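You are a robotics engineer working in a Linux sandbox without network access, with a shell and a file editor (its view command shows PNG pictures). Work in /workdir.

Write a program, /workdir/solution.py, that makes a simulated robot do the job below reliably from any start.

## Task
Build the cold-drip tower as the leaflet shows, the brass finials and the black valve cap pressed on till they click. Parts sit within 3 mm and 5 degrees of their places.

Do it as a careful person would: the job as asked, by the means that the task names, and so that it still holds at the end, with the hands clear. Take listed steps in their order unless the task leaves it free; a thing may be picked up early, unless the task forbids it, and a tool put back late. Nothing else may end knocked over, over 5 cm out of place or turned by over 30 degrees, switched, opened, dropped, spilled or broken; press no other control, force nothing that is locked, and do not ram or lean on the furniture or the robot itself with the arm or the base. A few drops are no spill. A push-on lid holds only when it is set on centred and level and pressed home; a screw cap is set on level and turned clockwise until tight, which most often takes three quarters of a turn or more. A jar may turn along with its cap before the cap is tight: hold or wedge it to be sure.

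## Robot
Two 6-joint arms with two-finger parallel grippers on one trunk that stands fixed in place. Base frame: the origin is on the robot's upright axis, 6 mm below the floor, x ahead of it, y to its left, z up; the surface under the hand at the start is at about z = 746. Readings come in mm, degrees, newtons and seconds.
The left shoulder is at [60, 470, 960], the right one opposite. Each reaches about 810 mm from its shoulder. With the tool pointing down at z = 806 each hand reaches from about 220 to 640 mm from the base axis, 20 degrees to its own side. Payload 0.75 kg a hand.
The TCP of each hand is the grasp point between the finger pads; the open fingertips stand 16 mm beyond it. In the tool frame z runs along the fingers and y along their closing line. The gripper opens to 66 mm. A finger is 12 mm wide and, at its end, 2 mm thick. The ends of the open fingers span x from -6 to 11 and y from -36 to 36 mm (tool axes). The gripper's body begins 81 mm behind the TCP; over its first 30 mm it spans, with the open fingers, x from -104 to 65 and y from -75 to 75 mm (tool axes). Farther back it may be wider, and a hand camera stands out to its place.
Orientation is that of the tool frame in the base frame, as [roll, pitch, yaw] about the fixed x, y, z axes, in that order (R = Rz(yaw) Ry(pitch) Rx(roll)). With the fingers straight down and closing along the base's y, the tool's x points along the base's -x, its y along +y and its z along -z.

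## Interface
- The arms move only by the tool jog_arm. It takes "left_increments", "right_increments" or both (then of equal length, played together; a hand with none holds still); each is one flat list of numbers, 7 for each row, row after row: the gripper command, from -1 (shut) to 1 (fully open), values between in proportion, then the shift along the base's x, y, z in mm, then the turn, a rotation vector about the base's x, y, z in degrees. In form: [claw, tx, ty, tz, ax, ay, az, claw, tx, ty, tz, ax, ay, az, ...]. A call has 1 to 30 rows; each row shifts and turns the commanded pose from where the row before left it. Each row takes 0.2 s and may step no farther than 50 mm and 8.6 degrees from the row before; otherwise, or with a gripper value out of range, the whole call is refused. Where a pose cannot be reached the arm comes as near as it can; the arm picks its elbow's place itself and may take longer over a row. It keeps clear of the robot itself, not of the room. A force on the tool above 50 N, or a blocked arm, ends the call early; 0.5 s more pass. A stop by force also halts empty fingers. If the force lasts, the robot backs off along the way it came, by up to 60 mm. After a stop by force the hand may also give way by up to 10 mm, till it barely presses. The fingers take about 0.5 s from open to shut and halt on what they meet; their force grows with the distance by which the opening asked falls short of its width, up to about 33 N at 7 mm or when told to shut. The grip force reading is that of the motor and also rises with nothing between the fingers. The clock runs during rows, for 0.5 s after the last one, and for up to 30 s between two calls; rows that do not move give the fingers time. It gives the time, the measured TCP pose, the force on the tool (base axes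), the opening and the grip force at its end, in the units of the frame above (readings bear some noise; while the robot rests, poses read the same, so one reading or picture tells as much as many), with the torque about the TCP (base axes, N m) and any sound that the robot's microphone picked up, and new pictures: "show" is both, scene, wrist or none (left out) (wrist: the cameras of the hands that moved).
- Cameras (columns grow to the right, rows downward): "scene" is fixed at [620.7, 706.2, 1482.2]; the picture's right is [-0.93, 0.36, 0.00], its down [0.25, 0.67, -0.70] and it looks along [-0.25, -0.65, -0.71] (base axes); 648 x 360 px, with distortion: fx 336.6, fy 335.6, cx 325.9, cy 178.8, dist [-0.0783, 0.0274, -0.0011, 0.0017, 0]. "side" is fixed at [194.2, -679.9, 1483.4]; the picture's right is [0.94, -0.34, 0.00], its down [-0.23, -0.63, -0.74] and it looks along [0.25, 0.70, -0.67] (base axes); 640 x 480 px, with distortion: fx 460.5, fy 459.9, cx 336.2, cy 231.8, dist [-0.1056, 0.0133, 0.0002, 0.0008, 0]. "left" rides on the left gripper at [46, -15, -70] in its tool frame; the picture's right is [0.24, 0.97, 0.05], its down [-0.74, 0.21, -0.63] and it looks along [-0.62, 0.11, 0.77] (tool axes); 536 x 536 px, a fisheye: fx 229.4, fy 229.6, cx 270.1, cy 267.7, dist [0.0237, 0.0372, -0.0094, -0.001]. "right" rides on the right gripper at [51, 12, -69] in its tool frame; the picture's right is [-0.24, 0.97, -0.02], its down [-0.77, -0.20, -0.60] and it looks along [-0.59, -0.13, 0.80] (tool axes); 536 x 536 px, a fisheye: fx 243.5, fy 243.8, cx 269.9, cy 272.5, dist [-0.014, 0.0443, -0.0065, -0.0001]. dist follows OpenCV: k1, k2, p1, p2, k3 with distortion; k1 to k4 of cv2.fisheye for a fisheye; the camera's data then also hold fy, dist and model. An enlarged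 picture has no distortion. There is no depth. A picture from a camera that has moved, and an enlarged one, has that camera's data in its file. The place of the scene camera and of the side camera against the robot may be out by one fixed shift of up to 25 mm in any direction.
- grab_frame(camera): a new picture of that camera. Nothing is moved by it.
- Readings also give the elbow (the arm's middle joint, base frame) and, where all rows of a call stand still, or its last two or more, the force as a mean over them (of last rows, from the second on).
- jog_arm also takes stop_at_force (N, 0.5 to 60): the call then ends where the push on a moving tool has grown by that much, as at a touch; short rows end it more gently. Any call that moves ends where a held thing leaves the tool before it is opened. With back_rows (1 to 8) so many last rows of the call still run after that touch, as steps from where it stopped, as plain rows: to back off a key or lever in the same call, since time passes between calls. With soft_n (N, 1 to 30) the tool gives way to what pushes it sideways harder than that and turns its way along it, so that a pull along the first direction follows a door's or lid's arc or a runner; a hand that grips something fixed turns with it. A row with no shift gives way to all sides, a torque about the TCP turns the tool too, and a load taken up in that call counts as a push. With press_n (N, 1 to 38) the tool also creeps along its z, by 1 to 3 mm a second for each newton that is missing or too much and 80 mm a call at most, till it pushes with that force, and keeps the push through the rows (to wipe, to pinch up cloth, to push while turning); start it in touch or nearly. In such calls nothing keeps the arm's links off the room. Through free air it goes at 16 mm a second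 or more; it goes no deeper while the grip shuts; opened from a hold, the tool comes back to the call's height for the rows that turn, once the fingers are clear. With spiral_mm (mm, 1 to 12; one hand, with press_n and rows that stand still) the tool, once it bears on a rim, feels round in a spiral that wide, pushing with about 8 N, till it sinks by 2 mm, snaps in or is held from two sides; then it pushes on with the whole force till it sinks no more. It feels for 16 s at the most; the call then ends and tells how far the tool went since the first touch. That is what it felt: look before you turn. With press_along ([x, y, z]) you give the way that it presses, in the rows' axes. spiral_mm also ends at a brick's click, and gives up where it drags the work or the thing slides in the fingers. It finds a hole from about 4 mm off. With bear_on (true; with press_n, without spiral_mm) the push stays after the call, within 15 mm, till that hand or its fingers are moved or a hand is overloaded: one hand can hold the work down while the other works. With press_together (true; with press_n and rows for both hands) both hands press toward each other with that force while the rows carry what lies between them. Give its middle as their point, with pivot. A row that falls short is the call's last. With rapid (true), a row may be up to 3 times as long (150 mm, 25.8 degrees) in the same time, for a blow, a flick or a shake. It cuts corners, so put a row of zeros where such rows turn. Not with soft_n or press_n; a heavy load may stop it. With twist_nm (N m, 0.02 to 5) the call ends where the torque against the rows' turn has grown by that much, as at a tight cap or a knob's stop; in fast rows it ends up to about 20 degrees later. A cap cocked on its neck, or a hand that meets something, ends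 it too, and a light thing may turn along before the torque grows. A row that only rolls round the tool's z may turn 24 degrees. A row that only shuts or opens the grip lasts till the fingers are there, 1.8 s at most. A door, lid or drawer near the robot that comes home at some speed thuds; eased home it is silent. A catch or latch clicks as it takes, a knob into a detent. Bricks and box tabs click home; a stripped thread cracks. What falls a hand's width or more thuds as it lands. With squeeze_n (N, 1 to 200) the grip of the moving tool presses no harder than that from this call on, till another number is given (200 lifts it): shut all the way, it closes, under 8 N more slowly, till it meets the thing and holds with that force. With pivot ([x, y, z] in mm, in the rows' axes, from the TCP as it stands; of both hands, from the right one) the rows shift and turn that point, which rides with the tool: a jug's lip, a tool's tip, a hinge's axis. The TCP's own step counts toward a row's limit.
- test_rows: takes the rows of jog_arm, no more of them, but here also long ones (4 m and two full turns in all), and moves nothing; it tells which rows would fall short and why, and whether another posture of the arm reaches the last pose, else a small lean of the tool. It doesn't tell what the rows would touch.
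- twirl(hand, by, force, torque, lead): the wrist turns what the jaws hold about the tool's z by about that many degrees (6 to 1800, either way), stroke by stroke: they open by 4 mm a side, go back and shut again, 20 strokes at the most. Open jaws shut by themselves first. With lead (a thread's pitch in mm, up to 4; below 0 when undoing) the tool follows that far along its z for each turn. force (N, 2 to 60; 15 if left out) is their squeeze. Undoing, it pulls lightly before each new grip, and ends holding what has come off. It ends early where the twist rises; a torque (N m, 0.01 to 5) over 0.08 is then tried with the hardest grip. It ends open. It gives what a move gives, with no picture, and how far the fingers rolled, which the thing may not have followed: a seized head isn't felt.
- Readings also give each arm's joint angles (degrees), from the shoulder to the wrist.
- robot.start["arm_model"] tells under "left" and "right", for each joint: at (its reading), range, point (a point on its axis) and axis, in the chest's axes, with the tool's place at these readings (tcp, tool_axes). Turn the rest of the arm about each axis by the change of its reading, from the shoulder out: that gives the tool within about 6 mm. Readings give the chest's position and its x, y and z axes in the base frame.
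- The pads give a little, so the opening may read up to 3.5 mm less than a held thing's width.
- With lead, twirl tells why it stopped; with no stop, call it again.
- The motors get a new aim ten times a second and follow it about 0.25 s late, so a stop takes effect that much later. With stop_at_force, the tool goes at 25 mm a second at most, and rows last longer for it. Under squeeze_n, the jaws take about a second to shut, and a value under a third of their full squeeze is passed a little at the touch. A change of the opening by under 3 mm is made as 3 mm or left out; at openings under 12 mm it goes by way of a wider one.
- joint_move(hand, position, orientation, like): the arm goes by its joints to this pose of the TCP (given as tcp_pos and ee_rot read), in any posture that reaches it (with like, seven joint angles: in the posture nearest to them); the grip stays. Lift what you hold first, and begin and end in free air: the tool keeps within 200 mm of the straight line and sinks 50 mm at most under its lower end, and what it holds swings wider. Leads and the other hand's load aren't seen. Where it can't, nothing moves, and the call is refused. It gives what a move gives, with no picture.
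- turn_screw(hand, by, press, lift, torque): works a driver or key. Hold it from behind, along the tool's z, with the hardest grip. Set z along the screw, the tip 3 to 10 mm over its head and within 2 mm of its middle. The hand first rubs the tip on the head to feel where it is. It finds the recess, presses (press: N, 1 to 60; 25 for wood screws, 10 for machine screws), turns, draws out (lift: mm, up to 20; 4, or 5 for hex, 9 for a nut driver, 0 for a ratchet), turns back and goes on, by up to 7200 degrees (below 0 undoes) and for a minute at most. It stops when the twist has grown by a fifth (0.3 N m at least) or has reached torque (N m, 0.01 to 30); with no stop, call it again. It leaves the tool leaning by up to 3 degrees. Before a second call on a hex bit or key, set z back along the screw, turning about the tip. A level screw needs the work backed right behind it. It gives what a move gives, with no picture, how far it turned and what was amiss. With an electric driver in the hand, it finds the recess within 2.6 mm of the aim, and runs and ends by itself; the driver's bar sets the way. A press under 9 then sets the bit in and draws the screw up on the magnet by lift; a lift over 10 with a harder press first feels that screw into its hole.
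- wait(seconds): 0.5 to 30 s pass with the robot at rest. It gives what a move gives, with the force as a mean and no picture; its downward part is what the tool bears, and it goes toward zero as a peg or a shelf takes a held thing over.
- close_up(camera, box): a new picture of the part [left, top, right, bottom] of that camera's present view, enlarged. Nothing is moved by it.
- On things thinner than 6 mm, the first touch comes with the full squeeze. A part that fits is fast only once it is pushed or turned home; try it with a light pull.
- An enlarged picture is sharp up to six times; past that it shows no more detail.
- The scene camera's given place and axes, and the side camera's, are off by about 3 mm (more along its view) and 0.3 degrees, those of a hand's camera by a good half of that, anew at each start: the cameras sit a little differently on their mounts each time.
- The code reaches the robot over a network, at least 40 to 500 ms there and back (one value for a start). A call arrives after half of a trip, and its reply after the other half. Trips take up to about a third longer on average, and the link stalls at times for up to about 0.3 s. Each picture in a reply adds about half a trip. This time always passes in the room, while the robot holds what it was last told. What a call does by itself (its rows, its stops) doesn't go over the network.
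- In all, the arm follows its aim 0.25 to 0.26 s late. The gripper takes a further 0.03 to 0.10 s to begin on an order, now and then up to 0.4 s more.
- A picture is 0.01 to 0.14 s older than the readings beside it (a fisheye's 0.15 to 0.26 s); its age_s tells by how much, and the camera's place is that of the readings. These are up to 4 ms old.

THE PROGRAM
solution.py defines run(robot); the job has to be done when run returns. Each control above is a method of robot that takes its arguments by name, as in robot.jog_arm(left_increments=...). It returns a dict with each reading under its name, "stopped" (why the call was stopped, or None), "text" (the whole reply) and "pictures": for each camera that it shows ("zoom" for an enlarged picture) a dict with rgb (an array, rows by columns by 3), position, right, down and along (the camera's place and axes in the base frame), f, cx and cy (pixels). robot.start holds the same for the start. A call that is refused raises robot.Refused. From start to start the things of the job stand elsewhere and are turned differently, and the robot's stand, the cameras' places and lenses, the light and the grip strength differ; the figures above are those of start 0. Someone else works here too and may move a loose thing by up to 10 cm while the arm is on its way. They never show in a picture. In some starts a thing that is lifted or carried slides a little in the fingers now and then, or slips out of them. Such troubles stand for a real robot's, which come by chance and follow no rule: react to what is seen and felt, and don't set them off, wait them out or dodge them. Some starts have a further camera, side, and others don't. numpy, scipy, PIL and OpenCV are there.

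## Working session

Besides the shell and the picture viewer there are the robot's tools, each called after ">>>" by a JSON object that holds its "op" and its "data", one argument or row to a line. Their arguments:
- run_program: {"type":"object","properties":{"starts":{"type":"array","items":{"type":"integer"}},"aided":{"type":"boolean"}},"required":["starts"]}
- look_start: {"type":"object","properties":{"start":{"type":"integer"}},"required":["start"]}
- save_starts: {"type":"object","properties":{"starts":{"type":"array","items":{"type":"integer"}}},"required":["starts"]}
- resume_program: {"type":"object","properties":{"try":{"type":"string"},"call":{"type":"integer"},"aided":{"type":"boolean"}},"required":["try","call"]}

Start 0 reads:
time: 0.0
left_tcp_pos: [319.5, 151.3, 1033.2]
left_ee_rot: [179.2, -0.6, 179.8]
left_ft_force: [-0.3, -0.1, -0.4]
left_torque: [-0.04, 0.04, 0.01]
left_grip_width: 66.0
left_finger_force: 0.1
left_joint angles: [50.9, 10.8, 0.0, 81.3, 0.0, 88.9, 50.6]
left_elbow: [132.0, 381.0, 1244.0]
right_tcp_pos: [273.0, -93.0, 1083.6]
right_ee_rot: [-179.1, -0.4, -179.8]
right_ft_force: [0.4, -0.1, -0.5]
right_torque: [-0.01, 0.01, 0.01]
right_grip_width: 66.0
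right_finger_force: 0.1
right_joint angles: [60.5, 16.3, 0.0, 63.7, 0.0, 101.1, 60.2]
right_elbow: [129.9, -347.3, 1231.0]
chest position: [-0.2, -0.1, 960.0]
chest axes: [[1.0, 0.0, 0.0], [0.0, 1.0, 0.0], [0.0, 0.0, 1.0]]
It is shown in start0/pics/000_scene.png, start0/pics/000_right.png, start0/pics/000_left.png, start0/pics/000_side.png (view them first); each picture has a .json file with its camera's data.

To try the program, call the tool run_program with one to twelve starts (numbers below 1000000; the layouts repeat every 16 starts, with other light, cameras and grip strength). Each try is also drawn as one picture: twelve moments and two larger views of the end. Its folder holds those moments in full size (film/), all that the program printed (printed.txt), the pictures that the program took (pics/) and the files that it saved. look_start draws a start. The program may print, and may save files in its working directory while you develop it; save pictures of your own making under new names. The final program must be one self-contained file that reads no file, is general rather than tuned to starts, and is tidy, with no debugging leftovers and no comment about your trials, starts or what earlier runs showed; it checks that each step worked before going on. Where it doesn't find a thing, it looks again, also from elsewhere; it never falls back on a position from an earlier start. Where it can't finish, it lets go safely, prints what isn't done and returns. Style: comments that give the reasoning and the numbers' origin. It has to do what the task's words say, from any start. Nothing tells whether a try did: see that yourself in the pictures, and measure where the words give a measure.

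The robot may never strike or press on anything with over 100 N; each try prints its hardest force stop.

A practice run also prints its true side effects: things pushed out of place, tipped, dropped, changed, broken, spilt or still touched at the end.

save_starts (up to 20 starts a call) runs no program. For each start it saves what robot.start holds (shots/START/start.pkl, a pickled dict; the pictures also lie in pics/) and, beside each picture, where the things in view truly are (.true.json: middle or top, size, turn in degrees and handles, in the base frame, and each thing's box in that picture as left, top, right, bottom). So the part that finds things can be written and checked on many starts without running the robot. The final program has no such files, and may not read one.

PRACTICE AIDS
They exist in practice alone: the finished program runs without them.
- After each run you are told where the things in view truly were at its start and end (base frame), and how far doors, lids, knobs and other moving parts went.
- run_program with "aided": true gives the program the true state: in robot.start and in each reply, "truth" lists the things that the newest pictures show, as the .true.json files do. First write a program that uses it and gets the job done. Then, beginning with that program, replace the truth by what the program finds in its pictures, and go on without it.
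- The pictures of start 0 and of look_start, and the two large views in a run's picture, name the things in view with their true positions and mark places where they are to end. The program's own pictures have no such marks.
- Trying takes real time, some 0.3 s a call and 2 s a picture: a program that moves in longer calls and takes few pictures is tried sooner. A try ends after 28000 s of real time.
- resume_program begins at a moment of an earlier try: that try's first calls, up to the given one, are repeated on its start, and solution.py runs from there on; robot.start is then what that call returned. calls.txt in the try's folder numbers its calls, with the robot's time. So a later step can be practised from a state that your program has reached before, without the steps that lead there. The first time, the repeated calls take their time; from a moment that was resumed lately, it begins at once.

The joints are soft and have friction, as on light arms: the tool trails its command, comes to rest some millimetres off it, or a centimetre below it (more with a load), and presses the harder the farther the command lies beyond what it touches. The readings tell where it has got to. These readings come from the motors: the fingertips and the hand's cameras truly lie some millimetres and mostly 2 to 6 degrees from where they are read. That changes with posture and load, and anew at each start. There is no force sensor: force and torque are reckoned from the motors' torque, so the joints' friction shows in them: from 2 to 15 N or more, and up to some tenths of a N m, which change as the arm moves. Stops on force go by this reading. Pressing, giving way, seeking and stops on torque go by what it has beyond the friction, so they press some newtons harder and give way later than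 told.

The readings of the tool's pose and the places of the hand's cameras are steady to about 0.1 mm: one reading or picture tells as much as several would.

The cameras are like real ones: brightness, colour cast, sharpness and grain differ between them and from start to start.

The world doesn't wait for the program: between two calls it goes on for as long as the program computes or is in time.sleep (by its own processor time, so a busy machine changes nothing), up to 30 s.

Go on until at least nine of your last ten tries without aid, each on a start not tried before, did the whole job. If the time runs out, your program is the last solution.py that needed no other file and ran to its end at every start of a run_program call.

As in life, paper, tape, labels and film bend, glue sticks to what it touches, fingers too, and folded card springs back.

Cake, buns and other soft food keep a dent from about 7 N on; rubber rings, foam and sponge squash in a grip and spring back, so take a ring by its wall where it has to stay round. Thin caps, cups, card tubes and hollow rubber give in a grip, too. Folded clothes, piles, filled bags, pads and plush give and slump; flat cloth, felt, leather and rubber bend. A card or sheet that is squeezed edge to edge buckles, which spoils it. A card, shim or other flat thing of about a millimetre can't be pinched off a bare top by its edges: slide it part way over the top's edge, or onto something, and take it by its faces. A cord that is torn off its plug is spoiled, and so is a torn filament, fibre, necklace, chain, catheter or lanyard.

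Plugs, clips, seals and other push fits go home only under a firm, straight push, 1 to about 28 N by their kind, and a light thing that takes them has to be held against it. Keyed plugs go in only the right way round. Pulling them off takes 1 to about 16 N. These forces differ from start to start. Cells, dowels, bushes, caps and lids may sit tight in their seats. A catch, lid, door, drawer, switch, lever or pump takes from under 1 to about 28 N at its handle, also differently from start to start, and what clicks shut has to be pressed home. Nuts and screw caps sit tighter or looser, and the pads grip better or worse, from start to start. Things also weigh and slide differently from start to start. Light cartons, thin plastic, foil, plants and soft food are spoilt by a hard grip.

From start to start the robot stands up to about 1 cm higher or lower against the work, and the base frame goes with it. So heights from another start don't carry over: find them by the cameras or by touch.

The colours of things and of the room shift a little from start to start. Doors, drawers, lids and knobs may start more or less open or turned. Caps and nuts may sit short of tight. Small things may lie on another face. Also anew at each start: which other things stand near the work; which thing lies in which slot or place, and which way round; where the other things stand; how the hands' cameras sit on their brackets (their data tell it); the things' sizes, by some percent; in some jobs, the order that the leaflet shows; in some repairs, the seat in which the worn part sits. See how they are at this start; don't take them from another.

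```bash
cd /workdir; ls -laR . | head -50; cat start0/pics/*.json; nproc; free -g; python3 -c "import cv2, scipy, numpy; print(cv2.__version__, scipy.__version__, numpy.__version__)"
```

```text
.:
total 16
drwxr-xr-x  4 agent agent 4096 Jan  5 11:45 .
drwxr-xr-x 22 root  root  4096 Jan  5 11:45 ..
drwxr-xr-x  2 agent agent 4096 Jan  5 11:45 pics
drwxr-xr-x  3 agent agent 4096 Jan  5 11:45 start0

./pics:
total 8
drwxr-xr-x 2 agent agent 4096 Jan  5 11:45 .
drwxr-xr-x 4 agent agent 4096 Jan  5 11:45 ..

./start0:
total 12
drwxr-xr-x 3 agent agent 4096 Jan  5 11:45 .
drwxr-xr-x 4 agent agent 4096 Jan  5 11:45 ..
drwxr-xr-x 2 agent agent 4096 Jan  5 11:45 pics

./start0/pics:
total 1628
drwxr-xr-x 2 agent agent   4096 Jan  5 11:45 .
drwxr-xr-x 3 agent agent   4096 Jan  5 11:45 ..
-rw-r--r-- 1 agent agent    272 Jan  1  1970 000_left.json
-rw-r--r-- 1 agent agent 349459 Jan  1  1970 000_left.png
-rw-r--r-- 1 agent agent    273 Jan  1  1970 000_right.json
-rw-r--r-- 1 agent agent 351324 Jan  1  1970 000_right.png
-rw-r--r-- 1 agent agent    275 Jan  1  1970 000_scene.json
-rw-r--r-- 1 agent agent 409926 Jan  1  1970 000_scene.png
-rw-r--r-- 1 agent agent    273 Jan  1  1970 000_side.json
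-rw-r--r-- 1 agent agent 522018 Jan  1  1970 000_side.png
{"position": [272.0, 135.0, 1102.9], "right": [-0.2332, 0.9718, -0.0356], "down": [0.7532, 0.2037, 0.6255], "along": [0.6151, 0.119, -0.7794], "f": 229.4, "cx": 270.1, "cy": 267.7, "fy": 229.6, "dist": [0.0237, 0.0372, -0.0094, -0.001], "model": "fisheye", "age_s": 0.231}{"position": [222.6, -80.4, 1153.5], "right": [0.233, 0.9725, -0.0007], "down": [0.7787, -0.1862, 0.599], "along": [0.5824, -0.1401, -0.8008], "f": 243.5, "cx": 269.9, "cy": 272.5, "fy": 243.8, "dist": [-0.014, 0.0443, -0.0065, -0.0001], "model": "fisheye", "age_s": 0.171}{"position": [620.7, 706.2, 1482.2], "right": [-0.9344, 0.3562, 0.0], "down": [0.2546, 0.6678, -0.6995], "along": [-0.2491, -0.6536, -0.7147], "f": 336.6, "cx": 325.9, "cy": 178.8, "fy": 335.6, "dist": [-0.0783, 0.0274, -0.0011, 0.0017, 0], "model": "radial", "age_s": 0.105}{"position": [194.2, -679.9, 1483.4], "right": [0.9409, -0.3385, 0.0], "down": [-0.226, -0.6283, -0.7444], "along": [0.252, 0.7005, -0.6677], "f": 460.5, "cx": 336.2, "cy": 231.8, "fy": 459.9, "dist": [-0.1056, 0.0133, 0.0002, 0.0008, 0], "model": "radial", "age_s": 0.092}2
               total        used        free      shared  buff/cache   available
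Mem:               3           0           3           0           0           3
Swap:              0           0           0
4.12.0 1.16.1 2.3.5
```

View /workdir/start0/pics/000_scene.png

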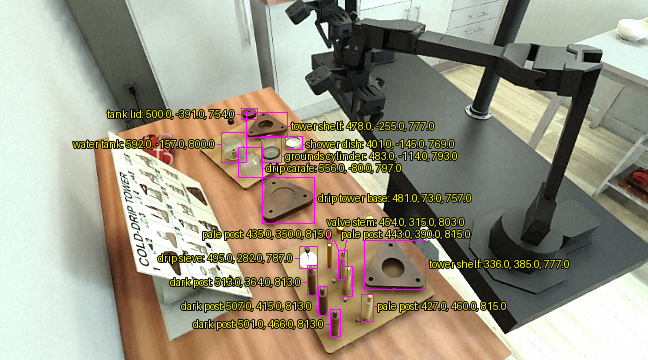

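View /workdir/start0/pics/000_side.png

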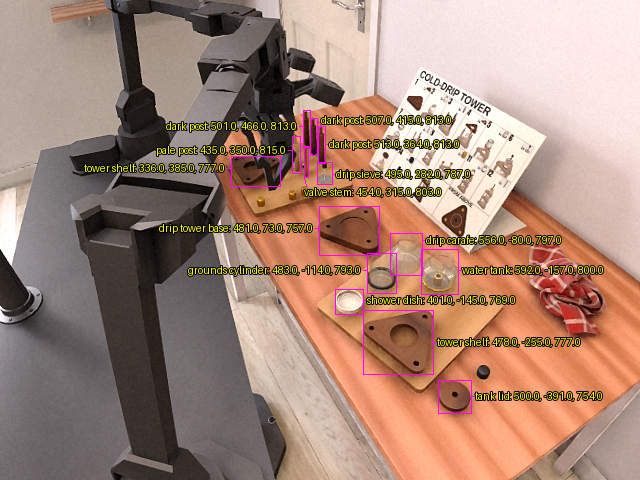

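View /workdir/start0/pics/000_left.png

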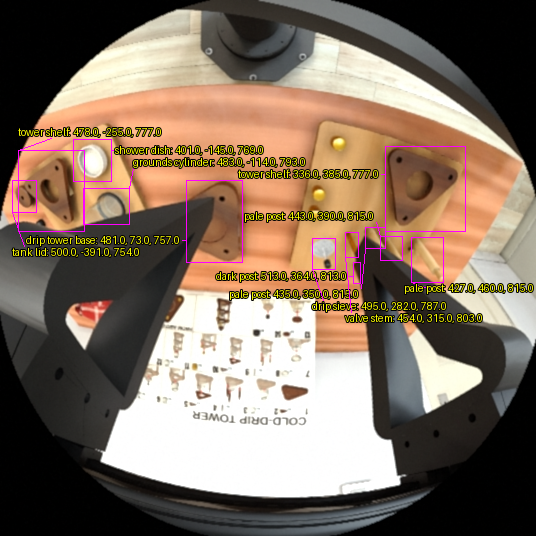

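View /workdir/start0/pics/000_right.png

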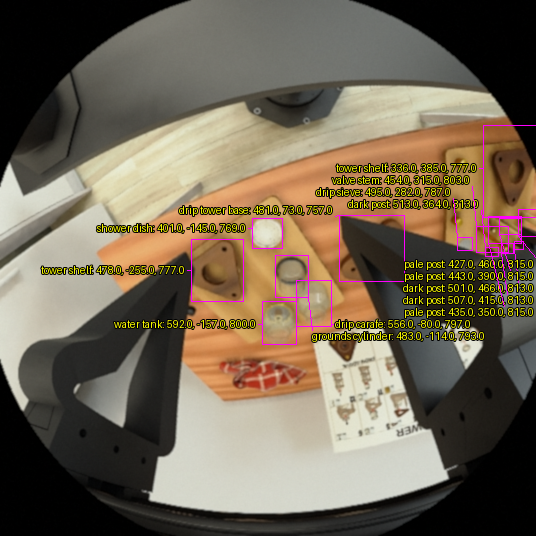

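>>> {"op": "save_starts", "data": {
  "starts": [0,1,2,3,4,5,6,7,8,9,10,11,12,13,14,15]
}}

```text
shots/0: start.pkl, pics/000_scene.true.json, pics/000_right.true.json, pics/000_left.true.json, pics/000_side.true.json
shots/1: start.pkl, pics/000_scene.true.json, pics/000_right.true.json, pics/000_left.true.json, pics/000_side.true.json
shots/2: start.pkl, pics/000_scene.true.json, pics/000_right.true.json, pics/000_left.true.json, pics/000_side.true.json
shots/3: start.pkl, pics/000_scene.true.json, pics/000_right.true.json, pics/000_left.true.json, pics/000_side.true.json
shots/4: start.pkl, pics/000_scene.true.json, pics/000_right.true.json, pics/000_left.true.json, pics/000_side.true.json
shots/5: start.pkl, pics/000_scene.true.json, pics/000_right.true.json, pics/000_left.true.json, pics/000_side.true.json
shots/6: start.pkl, pics/000_scene.true.json, pics/000_right.true.json, pics/000_left.true.json, pics/000_side.true.json
shots/7: start.pkl, pics/000_scene.true.json, pics/000_right.true.json, pics/000_left.true.json, pics/000_side.true.json
shots/8: start.pkl, pics/000_scene.true.json, pics/000_right.true.json, pics/000_left.true.json, pics/000_side.true.json
shots/9: start.pkl, pics/000_scene.true.json, pics/000_right.true.json, pics/000_left.true.json, pics/000_side.true.json
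shots/10: start.pkl, pics/000_scene.true.json, pics/000_right.true.json, pics/000_left.true.json, pics/000_side.true.json
shots/11: start.pkl, pics/000_scene.true.json, pics/000_right.true.json, pics/000_left.true.json, pics/000_side.true.json
shots/12: start.pkl, pics/000_scene.true.json, pics/000_right.true.json, pics/000_left.true.json, pics/000_side.true.json
shots/13: start.pkl, pics/000_scene.true.json, pics/000_right.true.json, pics/000_left.true.json, pics/000_side.true.json
shots/14: start.pkl, pics/000_scene.true.json, pics/000_right.true.json, pics/000_left.true.json, pics/000_side.true.json
shots/15: start.pkl, pics/000_scene.true.json, pics/000_right.true.json, pics/000_left.true.json, pics/000_side.true.json
```

```bash
cd /workdir; ls -R shots | head -40; cat shots/0/pics/*scene*.true.json; echo; python3 -c "
import pickle
d=pickle.load(open('shots/0/start.pkl','rb'))
for k,v in d.items():
    if k!='pictures': print(k, v)
for k,v in d['pictures'].items():
    print(k,{a:(b if a!='rgb' else b.shape) for a,b in v.items()})
"
```

```text
shots:
0
1
10
11
12
13
14
15
2
3
4
5
6
7
8
9

shots/0:
pics
start.pkl

shots/0/pics:
000_left.json
000_left.png
000_left.true.json
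000_right.json
000_right.png
000_right.true.json
000_scene.json
000_scene.png
000_scene.true.json
000_side.json
000_side.png
000_side.true.json

shots/1:
pics
start.pkl

{"time_s": 0.0, "things": [{"name": "drip tower base", "centre": [481.0, 73.0, 757.0], "size": [154.0, 140.0, 22.0], "yaw": 71.0, "tilt": 0, "foot_top_z": [746.0, 768.0], "box": [262, 177, 314, 223]}, {"name": "dark post", "centre": [501.0, 466.0, 813.0], "size": [18.0, 18.0, 125.0], "yaw": 48.0, "tilt": 0, "foot_top_z": [750.0, 875.0], "box": [330, 309, 340, 336]}, {"name": "pale post", "centre": [427.0, 460.0, 815.0], "size": [18.0, 18.0, 108.0], "yaw": 156.0, "tilt": 0, "foot_top_z": [761.0, 869.0], "box": [361, 294, 373, 321]}, {"name": "dark post", "centre": [507.0, 415.0, 813.0], "size": [18.0, 18.0, 125.0], "yaw": -68.0, "tilt": 0, "foot_top_z": [750.0, 875.0], "box": [318, 286, 327, 315]}, {"name": "pale post", "centre": [443.0, 390.0, 815.0], "size": [18.0, 18.0, 108.0], "yaw": 86.0, "tilt": 0, "foot_top_z": [761.0, 869.0], "box": [341, 266, 352, 296]}, {"name": "dark post", "centre": [513.0, 364.0, 813.0], "size": [18.0, 18.0, 125.0], "yaw": 170.0, "tilt": 0, "foot_top_z": [750.0, 875.0], "box": [307, 265, 317, 295]}, {"name": "pale post", "centre": [435.0, 350.0, 815.0], "size": [18.0, 18.0, 108.0], "yaw": -112.0, "tilt": 0, "foot_top_z": [761.0, 869.0], "box": [338, 250, 347, 279]}, {"name": "tower shelf", "centre": [336.0, 385.0, 777.0], "size": [138.0, 123.0, 9.0], "yaw": -83.0, "tilt": 0, "foot_top_z": [772.0, 781.0], "box": [364, 240, 425, 289]}, {"name": "tower shelf", "centre": [478.0, -255.0, 777.0], "size": [138.0, 123.0, 9.0], "yaw": -66.0, "tilt": 0, "foot_top_z": [772.0, 781.0], "box": [246, 112, 287, 137]}, {"name": "drip carafe", "centre": [556.0, -80.0, 797.0], "size": [67.0, 67.0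, 72.0], "yaw": -130.0, "tilt": 0, "foot_top_z": [761.0, 833.0], "box": [238, 147, 262, 177]}, {"name": "grounds cylinder", "centre": [483.0, -114.0, 793.0], "size": [60.0, 60.0, 65.0], "yaw": -163.0, "tilt": 0, "foot_top_z": [761.0, 826.0], "box": [261, 136, 281, 162]}, {"name": "drip sieve", "centre": [495.0, 282.0, 787.0], "size": [44.0, 44.0, 53.0], "yaw": -176.0, "tilt": 0, "foot_top_z": [761.0, 814.0], "box": [299, 246, 317, 268]}, {"name": "shower dish", "centre": [401.0, -145.0, 769.0], "size": [54.0, 54.0, 17.0], "yaw": 62.0, "tilt": 0, "foot_top_z": [761.0, 778.0], "box": [285, 136, 302, 149]}, {"name": "water tank", "centre": [592.0, -157.0, 800.0], "size": [70.0, 69.0, 79.0], "yaw": 13.0, "tilt": 0, "foot_top_z": [761.0, 840.0], "box": [221, 132, 246, 162]}, {"name": "valve stem", "centre": [454.0, 315.0, 803.0], "size": [9.0, 9.0, 104.0], "yaw": 12.0, "tilt": 0, "foot_top_z": [751.0, 855.0], "box": [327, 243, 331, 268]}, {"name": "tank lid", "centre": [500.0, -391.0, 754.0], "size": [54.0, 54.0, 16.0], "yaw": 46.0, "tilt": 0, "foot_top_z": [746.0, 762.0], "box": [241, 108, 257, 119]}]}
stopped None
text time: 0.0
left_tcp_pos: [319.5, 151.3, 1033.2]
left_ee_rot: [179.2, -0.6, 179.8]
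left_ft_force: [-0.3, -0.1, -0.4]
left_torque: [-0.04, 0.04, 0.01]
left_grip_width: 66.0
left_finger_force: 0.1
left_joint angles: [50.9, 10.8, 0.0, 81.3, 0.0, 88.9, 50.6]
left_elbow: [132.0, 381.0, 1244.0]
right_tcp_pos: [273.0, -93.0, 1083.6]
right_ee_rot: [-179.1, -0.4, -179.8]
right_ft_force: [0.4, -0.1, -0.5]
right_torque: [-0.01, 0.01, 0.01]
right_grip_width: 66.0
right_finger_force: 0.1
right_joint angles: [60.5, 16.3, 0.0, 63.7, 0.0, 101.1, 60.2]
right_elbow: [129.9, -347.3, 1231.0]
chest position: [-0.2, -0.1, 960.0]
chest axes: [[1.0, 0.0, 0.0], [0.0, 1.0, 0.0], [0.0, 0.0, 1.0]]
time 0.0
left_tcp_pos [319.5, 151.3, 1033.2]
left_ee_rot [179.2, -0.6, 179.8]
left_ft_force [-0.3, -0.1, -0.4]
left_torque [-0.04, 0.04, 0.01]
left_grip_width 66.0
left_finger_force 0.1
left_joint angles [50.9, 10.8, 0.0, 81.3, 0.0, 88.9, 50.6]
left_elbow [132.0, 381.0, 1244.0]
right_tcp_pos [273.0, -93.0, 1083.6]
right_ee_rot [-179.1, -0.4, -179.8]
right_ft_force [0.4, -0.1, -0.5]
right_torque [-0.01, 0.01, 0.01]
right_grip_width 66.0
right_finger_force 0.1
right_joint angles [60.5, 16.3, 0.0, 63.7, 0.0, 101.1, 60.2]
right_elbow [129.9, -347.3, 1231.0]
chest position [-0.2, -0.1, 960.0]
chest axes [[1.0, 0.0, 0.0], [0.0, 1.0, 0.0], [0.0, 0.0, 1.0]]
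arm_model {'left': {'at': [50.87, 10.8, 0.0, 81.27, -0.02, 88.91, 50.63], 'range': [[-175.0, 175.0], [-104.0, 70.0], [0.0, 0.0], [2.0, 178.0], [-175.0, 175.0], [-105.0, 126.0], [-175.0, 175.0]], 'point': [[60.0, 470.0, -48.0], [60.0, 470.0, 0.0], [60.0, 470.0, 0.0], [132.4, 381.0, 283.5], [258.5, 226.0, 276.3], [321.6, 148.4, 272.7], [320.5, 149.8, 168.0]], 'axis': [[0.0, 0.0, -1.0], [0.7757, 0.631, 0.0], [0.0, 0.0, 0.0], [0.7757, 0.631, 0.0], [-0.6306, 0.7752, 0.0361], [0.7758, 0.631, 0.0003], [0.0105, -0.0135, 0.9999]], 'slides': [False, False, False, False, False, False, False], 'tcp': [319.6, 151.1, 73.0], 'tool_axes': [[-0.9999, 0.0033, 0.0098], [0.0035, 0.9999, 0.0134], [-0.0097, 0.0135, -0.9999]]}, 'right': {'at': [60.53, 16.29, 0.0, 63.68, -0.04, 101.07, 60.24], 'range': [[-175.0, 175.0], [-104.0, 70.0], [0.0, 0.0], [2.0, 178.0], [-175.0, 175.0], [-105.0, 126.0], [-175.0, 175.0]], 'point': [[60.0, -470.0, -48.1], [60.0, -470.0, 0.0], [60.0, -470.0, 0.0], [129.5, -347.0, 271.2], [226.4, -175.5, 306.1], [274.8, -89.7, 323.5], [273.9, -91.4, 218.7]], 'axis': [[0.0, 0.0, 1.0], [-0.8707, 0.4919, 0.0], [0.0, 0.0, 0.0], [-0.8707, 0.4919, 0.0], [0.4844, 0.8574, 0.174], [-0.8706, 0.492, -0.0007], [-0.0084, -0.0163, -0.9998]], 'slides': [False, False, False, False, False, False, False], 'tcp': [273.2, -93.0, 123.7], 'tool_axes': [[-1.0, -0.0042, 0.0077], [-0.0043, 0.9999, -0.0162], [-0.0076, -0.0162, -0.9998]]}}
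scene {'position': array([ 620.7,  706.2, 1482.2]), 'right': array([-0.9344,  0.3562,  0.    ]), 'down': array([ 0.2546,  0.6678, -0.6995]), 'along': array([-0.2491, -0.6536, -0.7147]), 'f': 336.6, 'cx': 325.9, 'cy': 178.8, 'fy': 335.6, 'dist': array([-0.0783,  0.0274, -0.0011,  0.0017,  0.    ]), 'model': 'radial', 'age_s': 0.105, 'rgb': (360, 648, 3)}
right {'position': array([ 222.6,  -80.4, 1153.5]), 'right': array([ 2.330e-01,  9.725e-01, -7.000e-04]), 'down': array([ 0.7787, -0.1862,  0.599 ]), 'along': array([ 0.5824, -0.1401, -0.8008]), 'f': 243.5, 'cx': 269.9, 'cy': 272.5, 'fy': 243.8, 'dist': array([-0.014 ,  0.0443, -0.0065, -0.0001]), 'model': 'fisheye', 'age_s': 0.171, 'rgb': (536, 536, 3)}
left {'position': array([ 272. ,  135. , 1102.9]), 'right': array([-0.2332,  0.9718, -0.0356]), 'down': array([0.7532, 0.2037, 0.6255]), 'along': array([ 0.6151,  0.119 , -0.7794]), 'f': 229.4, 'cx': 270.1, 'cy': 267.7, 'fy': 229.6, 'dist': array([ 0.0237,  0.0372, -0.0094, -0.001 ]), 'model': 'fisheye', 'age_s': 0.231, 'rgb': (536, 536, 3)}
side {'position': array([ 194.2, -679.9, 1483.4]), 'right': array([ 0.9409, -0.3385,  0.    ]), 'down': array([-0.226 , -0.6283, -0.7444]), 'along': array([ 0.252 ,  0.7005, -0.6677]), 'f': 460.5, 'cx': 336.2, 'cy': 231.8, 'fy': 459.9, 'dist': array([-0.1056,  0.0133,  0.0002,  0.0008,  0.    ]), 'model': 'radial', 'age_s': 0.092, 'rgb': (480, 640, 3)}
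```

```bash
cd /workdir; mkdir -p dev out; cat > dev/mont.py <<'E'
import sys, cv2, numpy as np
def mont(files, cols, out, scale=1.0, label=True):
    ims=[cv2.imread(f) if isinstance(f,str) else f for f in files]
    h=max(i.shape[0] for i in ims); w=max(i.shape[1] for i in ims)
    rows=(len(ims)+cols-1)//cols
    M=np.zeros((rows*h,cols*w,3),np.uint8)
    for k,i in enumerate(ims):
        r,c=divmod(k,cols); M[r*h:r*h+i.shape[0],c*w:c*w+i.shape[1]]=i
        if label and isinstance(files[k],str): cv2.putText(M,files[k][-28:],(c*w+3,r*h+14),0,0.45,(0,255,0),1)
    if scale!=1: M=cv2.resize(M,None,fx=scale,fy=scale,interpolation=cv2.INTER_AREA if scale<1 else cv2.INTER_CUBIC)
    cv2.imwrite(out,M)
if __name__=='__main__':
    mont(sys.argv[4:],int(sys.argv[2]),sys.argv[1],float(sys.argv[3]))
E
python3 dev/mont.py out/m.png 3 1 shots/{0,1,2,3,4,5,6,7,8,9,10,11}/pics/000_scene.png
python3 dev/mont.py out/m2.png 3 1 shots/{0,1,2,3,4,5,6,7,8}/pics/000_side.png
python3 - <<'E'
import json,glob
for s in range(16):
    T={}
    for f in glob.glob(f'shots/{s}/pics/*.true.json'):
        for t in json.load(open(f))['things']:
            T[(t['name'],tuple(t.get('centre',t.get('top',[]))))]=t
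    print('---',s, json.load(open(f'shots/{s}/pics/000_scene.json'))['position'],json.load(open(f'shots/{s}/pics/000_side.json'))['position'])
    if s<3:
      for k in sorted(T): 
        t=T[k]; print(k,t['size'],t['yaw'],t['foot_top_z'],[ (a,t[a]) for a in t if a not in('name','centre','size','yaw','tilt','foot_top_z','box')])
    else: print([(k[0],k[1]) for k in sorted(T) if k[0] in('drip tower base','tank lid','water tank','valve stem')], set(k[0] for k in T)-{'drip tower base','dark post','pale post','tower shelf','drip carafe','grounds cylinder','drip sieve','shower dish','water tank','valve stem','tank lid'})
E
```

```text
--- 0 [620.7, 706.2, 1482.2] [194.2, -679.9, 1483.4]
('dark post', (501.0, 466.0, 813.0)) [18.0, 18.0, 125.0] 48.0 [750.0, 875.0] []
('dark post', (507.0, 415.0, 813.0)) [18.0, 18.0, 125.0] -68.0 [750.0, 875.0] []
('dark post', (513.0, 364.0, 813.0)) [18.0, 18.0, 125.0] 170.0 [750.0, 875.0] []
('drip carafe', (556.0, -80.0, 797.0)) [67.0, 67.0, 72.0] -130.0 [761.0, 833.0] []
('drip sieve', (495.0, 282.0, 787.0)) [44.0, 44.0, 53.0] -176.0 [761.0, 814.0] []
('drip tower base', (481.0, 73.0, 757.0)) [154.0, 140.0, 22.0] 71.0 [746.0, 768.0] []
('grounds cylinder', (483.0, -114.0, 793.0)) [60.0, 60.0, 65.0] -163.0 [761.0, 826.0] []
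('pale post', (427.0, 460.0, 815.0)) [18.0, 18.0, 108.0] 156.0 [761.0, 869.0] []
('pale post', (435.0, 350.0, 815.0)) [18.0, 18.0, 108.0] -112.0 [761.0, 869.0] []
('pale post', (443.0, 390.0, 815.0)) [18.0, 18.0, 108.0] 86.0 [761.0, 869.0] []
('shower dish', (401.0, -145.0, 769.0)) [54.0, 54.0, 17.0] 62.0 [761.0, 778.0] []
('tank lid', (500.0, -391.0, 754.0)) [54.0, 54.0, 16.0] 46.0 [746.0, 762.0] []
('tower shelf', (336.0, 385.0, 777.0)) [138.0, 123.0, 9.0] -83.0 [772.0, 781.0] []
('tower shelf', (478.0, -255.0, 777.0)) [138.0, 123.0, 9.0] -66.0 [772.0, 781.0] []
('valve stem', (454.0, 315.0, 803.0)) [9.0, 9.0, 104.0] 12.0 [751.0, 855.0] []
('water tank', (592.0, -157.0, 800.0)) [70.0, 69.0, 79.0] 13.0 [761.0, 840.0] []
--- 1 [142.6, 668.3, 1780.0] [-188.2, -537.5, 2059.0]
('dark post', (599.0, 212.0, 799.0)) [18.0, 18.0, 128.0] -124.0 [735.0, 863.0] []
('dark post', (603.0, 265.0, 799.0)) [18.0, 18.0, 128.0] -165.0 [735.0, 863.0] []
('dark post', (606.0, 317.0, 799.0)) [18.0, 18.0, 128.0] 31.0 [735.0, 863.0] []
('drip carafe', (501.0, -243.0, 783.0)) [68.0, 68.0, 74.0] -133.0 [746.0, 820.0] []
('drip sieve', (596.0, 100.0, 773.0)) [45.0, 45.0, 54.0] 144.0 [746.0, 800.0] []
('drip tower base', (443.0, -43.0, 743.0)) [158.0, 143.0, 23.0] -90.0 [731.0, 754.0] []
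('grounds cylinder', (403.0, -237.0, 780.0)) [62.0, 62.0, 66.0] -154.0 [746.0, 813.0] []
('pale post', (519.0, 260.0, 802.0)) [18.0, 18.0, 111.0] 168.0 [746.0, 857.0] []
('pale post', (527.0, 208.0, 802.0)) [18.0, 18.0, 111.0] 27.0 [746.0, 857.0] []
('pale post', (534.0, 323.0, 802.0)) [18.0, 18.0, 111.0] 133.0 [746.0, 857.0] []
('shower dish', (338.0, -212.0, 755.0)) [55.0, 55.0, 17.0] -26.0 [746.0, 763.0] []
('tank lid', (512.0, -499.0, 744.0)) [55.0, 55.0, 16.0] -179.0 [729.0, 758.0] []
('tower shelf', (336.0, -388.0, 762.0)) [141.0, 126.0, 9.0] 81.0 [758.0, 767.0] []
('tower shelf', (438.0, 257.0, 761.0)) [141.0, 126.0, 9.0] -7.0 [746.0, 776.0] []
('valve stem', (530.0, 174.0, 789.0)) [9.0, 9.0, 106.0] 46.0 [736.0, 842.0] []
('water tank', (473.0, -390.0, 787.0)) [72.0, 70.0, 81.0] 150.0 [746.0, 827.0] []
--- 2 [132.6, 527.6, 1665.7] [814.7, 567.1, 1573.9]
('dark post', (597.0, 464.0, 812.0)) [20.0, 20.0, 144.0] 163.0 [740.0, 884.0] []
('dark post', (599.0, 406.0, 812.0)) [20.0, 20.0, 144.0] -108.0 [740.0, 884.0] []
('dark post', (601.0, 347.0, 812.0)) [20.0, 20.0, 144.0] -23.0 [740.0, 884.0] []
('drip carafe', (571.0, -214.0, 794.0)) [77.0, 77.0, 83.0] 136.0 [752.0, 836.0] []
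('drip sieve', (588.0, 260.0, 783.0)) [50.0, 50.0, 61.0] 18.0 [752.0, 813.0] []
('drip tower base', (520.0, 74.0, 748.0)) [178.0, 161.0, 26.0] -85.0 [735.0, 761.0] []
('grounds cylinder', (456.0, -82.0, 790.0)) [70.0, 70.0, 75.0] 98.0 [752.0, 827.0] []
('pale post', (533.0, 366.0, 815.0)) [20.0, 20.0, 125.0] -100.0 [752.0, 877.0] []
('pale post', (535.0, 403.0, 815.0)) [20.0, 20.0, 125.0] -109.0 [752.0, 877.0] []
('pale post', (545.0, 451.0, 815.0)) [20.0, 20.0, 125.0] 127.0 [752.0, 877.0] []
('shower dish', (610.0, -317.0, 762.0)) [62.0, 62.0, 19.0] -27.0 [752.0, 771.0] []
('tank lid', (336.0, -128.0, 761.0)) [62.0, 62.0, 18.0] -130.0 [752.0, 770.0] []
('tower shelf', (400.0, 387.0, 770.0)) [159.0, 142.0, 11.0] -88.0 [765.0, 776.0] []
('tower shelf', (402.0, -259.0, 770.0)) [159.0, 142.0, 11.0] -95.0 [765.0, 776.0] []
('valve stem', (528.0, 296.0, 800.0)) [11.0, 11.0, 120.0] 76.0 [740.0, 860.0] []
('water tank', (574.0, -104.0, 798.0)) [81.0, 79.0, 91.0] -66.0 [752.0, 843.0] []
--- 3 [241.0, 1046.0, 1560.3] [847.5, 557.1, 1384.5]
[('drip tower base', (365.0, -56.0, 752.0)), ('tank lid', (437.0, -443.0, 765.0)), ('valve stem', (515.0, 163.0, 802.0)), ('water tank', (462.0, -239.0, 799.0))] set()
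--- 4 [147.2, 871.4, 1602.5] [797.7, 909.4, 1536.4]
[('drip tower base', (591.0, -47.0, 755.0)), ('tank lid', (598.0, -413.0, 767.0)), ('valve stem', (600.0, 197.0, 805.0)), ('water tank', (591.0, -313.0, 803.0))] set()
--- 5 [758.3, 474.4, 1600.9] [243.8, -925.8, 1911.7]
[('drip tower base', (467.0, -9.0, 762.0)), ('tank lid', (553.0, -499.0, 758.0)), ('valve stem', (496.0, 199.0, 812.0)), ('water tank', (535.0, -293.0, 809.0))] set()
--- 6 [835.2, 903.9, 1492.4] [35.5, -905.2, 1145.7]
[('drip tower base', (494.0, -70.0, 751.0)), ('tank lid', (432.0, -489.0, 764.0)), ('valve stem', (591.0, 200.0, 802.0)), ('water tank', (517.0, -376.0, 799.0))] set()
--- 7 [516.4, 641.7, 1503.6] [-145.4, 674.7, 1813.6]
[('drip tower base', (436.0, -61.0, 742.0)), ('tank lid', (559.0, -499.0, 738.0)), ('valve stem', (465.0, 228.0, 789.0)), ('water tank', (607.0, -306.0, 787.0))] set()
--- 8 [280.2, -728.8, 1394.3] [145.3, 787.1, 1393.0]
[('drip tower base', (477.0, 97.0, 743.0)), ('tank lid', (403.0, -368.0, 739.0)), ('valve stem', (446.0, 320.0, 791.0)), ('water tank', (527.0, -189.0, 788.0))] set()
--- 9 [406.9, -742.9, 1866.4] [-37.2, 748.2, 1866.1]
[('drip tower base', (563.0, 156.0, 749.0)), ('tank lid', (469.0, -96.0, 761.0)), ('valve stem', (540.0, 379.0, 797.0)), ('water tank', (640.0, -71.0, 794.0))] set()
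--- 10 [787.3, 1147.5, 1786.6] [82.3, 810.9, 1568.8]
[('drip tower base', (515.0, -5.0, 748.0)), ('tank lid', (391.0, -175.0, 761.0)), ('valve stem', (594.0, 221.0, 801.0)), ('water tank', (597.0, -154.0, 798.0))] set()
--- 11 [-262.1, -381.3, 1415.1] [312.0, 747.7, 1758.2]
[('drip tower base', (593.0, 38.0, 751.0)), ('tank lid', (399.0, -135.0, 764.0)), ('valve stem', (567.0, 271.0, 801.0)), ('water tank', (575.0, -240.0, 798.0))] set()
--- 12 [-78.8, 1010.5, 1848.8] [740.3, 1058.1, 1848.9]
[('drip tower base', (522.0, -82.0, 752.0)), ('tank lid', (549.0, -487.0, 764.0)), ('valve stem', (541.0, 127.0, 801.0)), ('water tank', (532.0, -406.0, 798.0))] set()
--- 13 [276.0, 792.8, 1366.5] [-348.9, -406.1, 1369.1]
[('drip tower base', (433.0, 9.0, 746.0)), ('tank lid', (377.0, -444.0, 742.0)), ('valve stem', (533.0, 245.0, 791.0)), ('water tank', (450.0, -191.0, 789.0))] set()
--- 14 [147.0, 743.1, 1427.8] [751.9, 673.1, 1427.5]
[('drip tower base', (515.0, -5.0, 750.0)), ('tank lid', (456.0, -465.0, 746.0)), ('valve stem', (513.0, 238.0, 800.0)), ('water tank', (531.0, -286.0, 797.0))] set()
--- 15 [775.1, 497.8, 1648.1] [31.3, 723.1, 1924.0]
[('drip tower base', (445.0, 23.0, 749.0)), ('tank lid', (413.0, -142.0, 761.0)), ('valve stem', (536.0, 320.0, 795.0)), ('water tank', (614.0, -112.0, 792.0))] set()
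```

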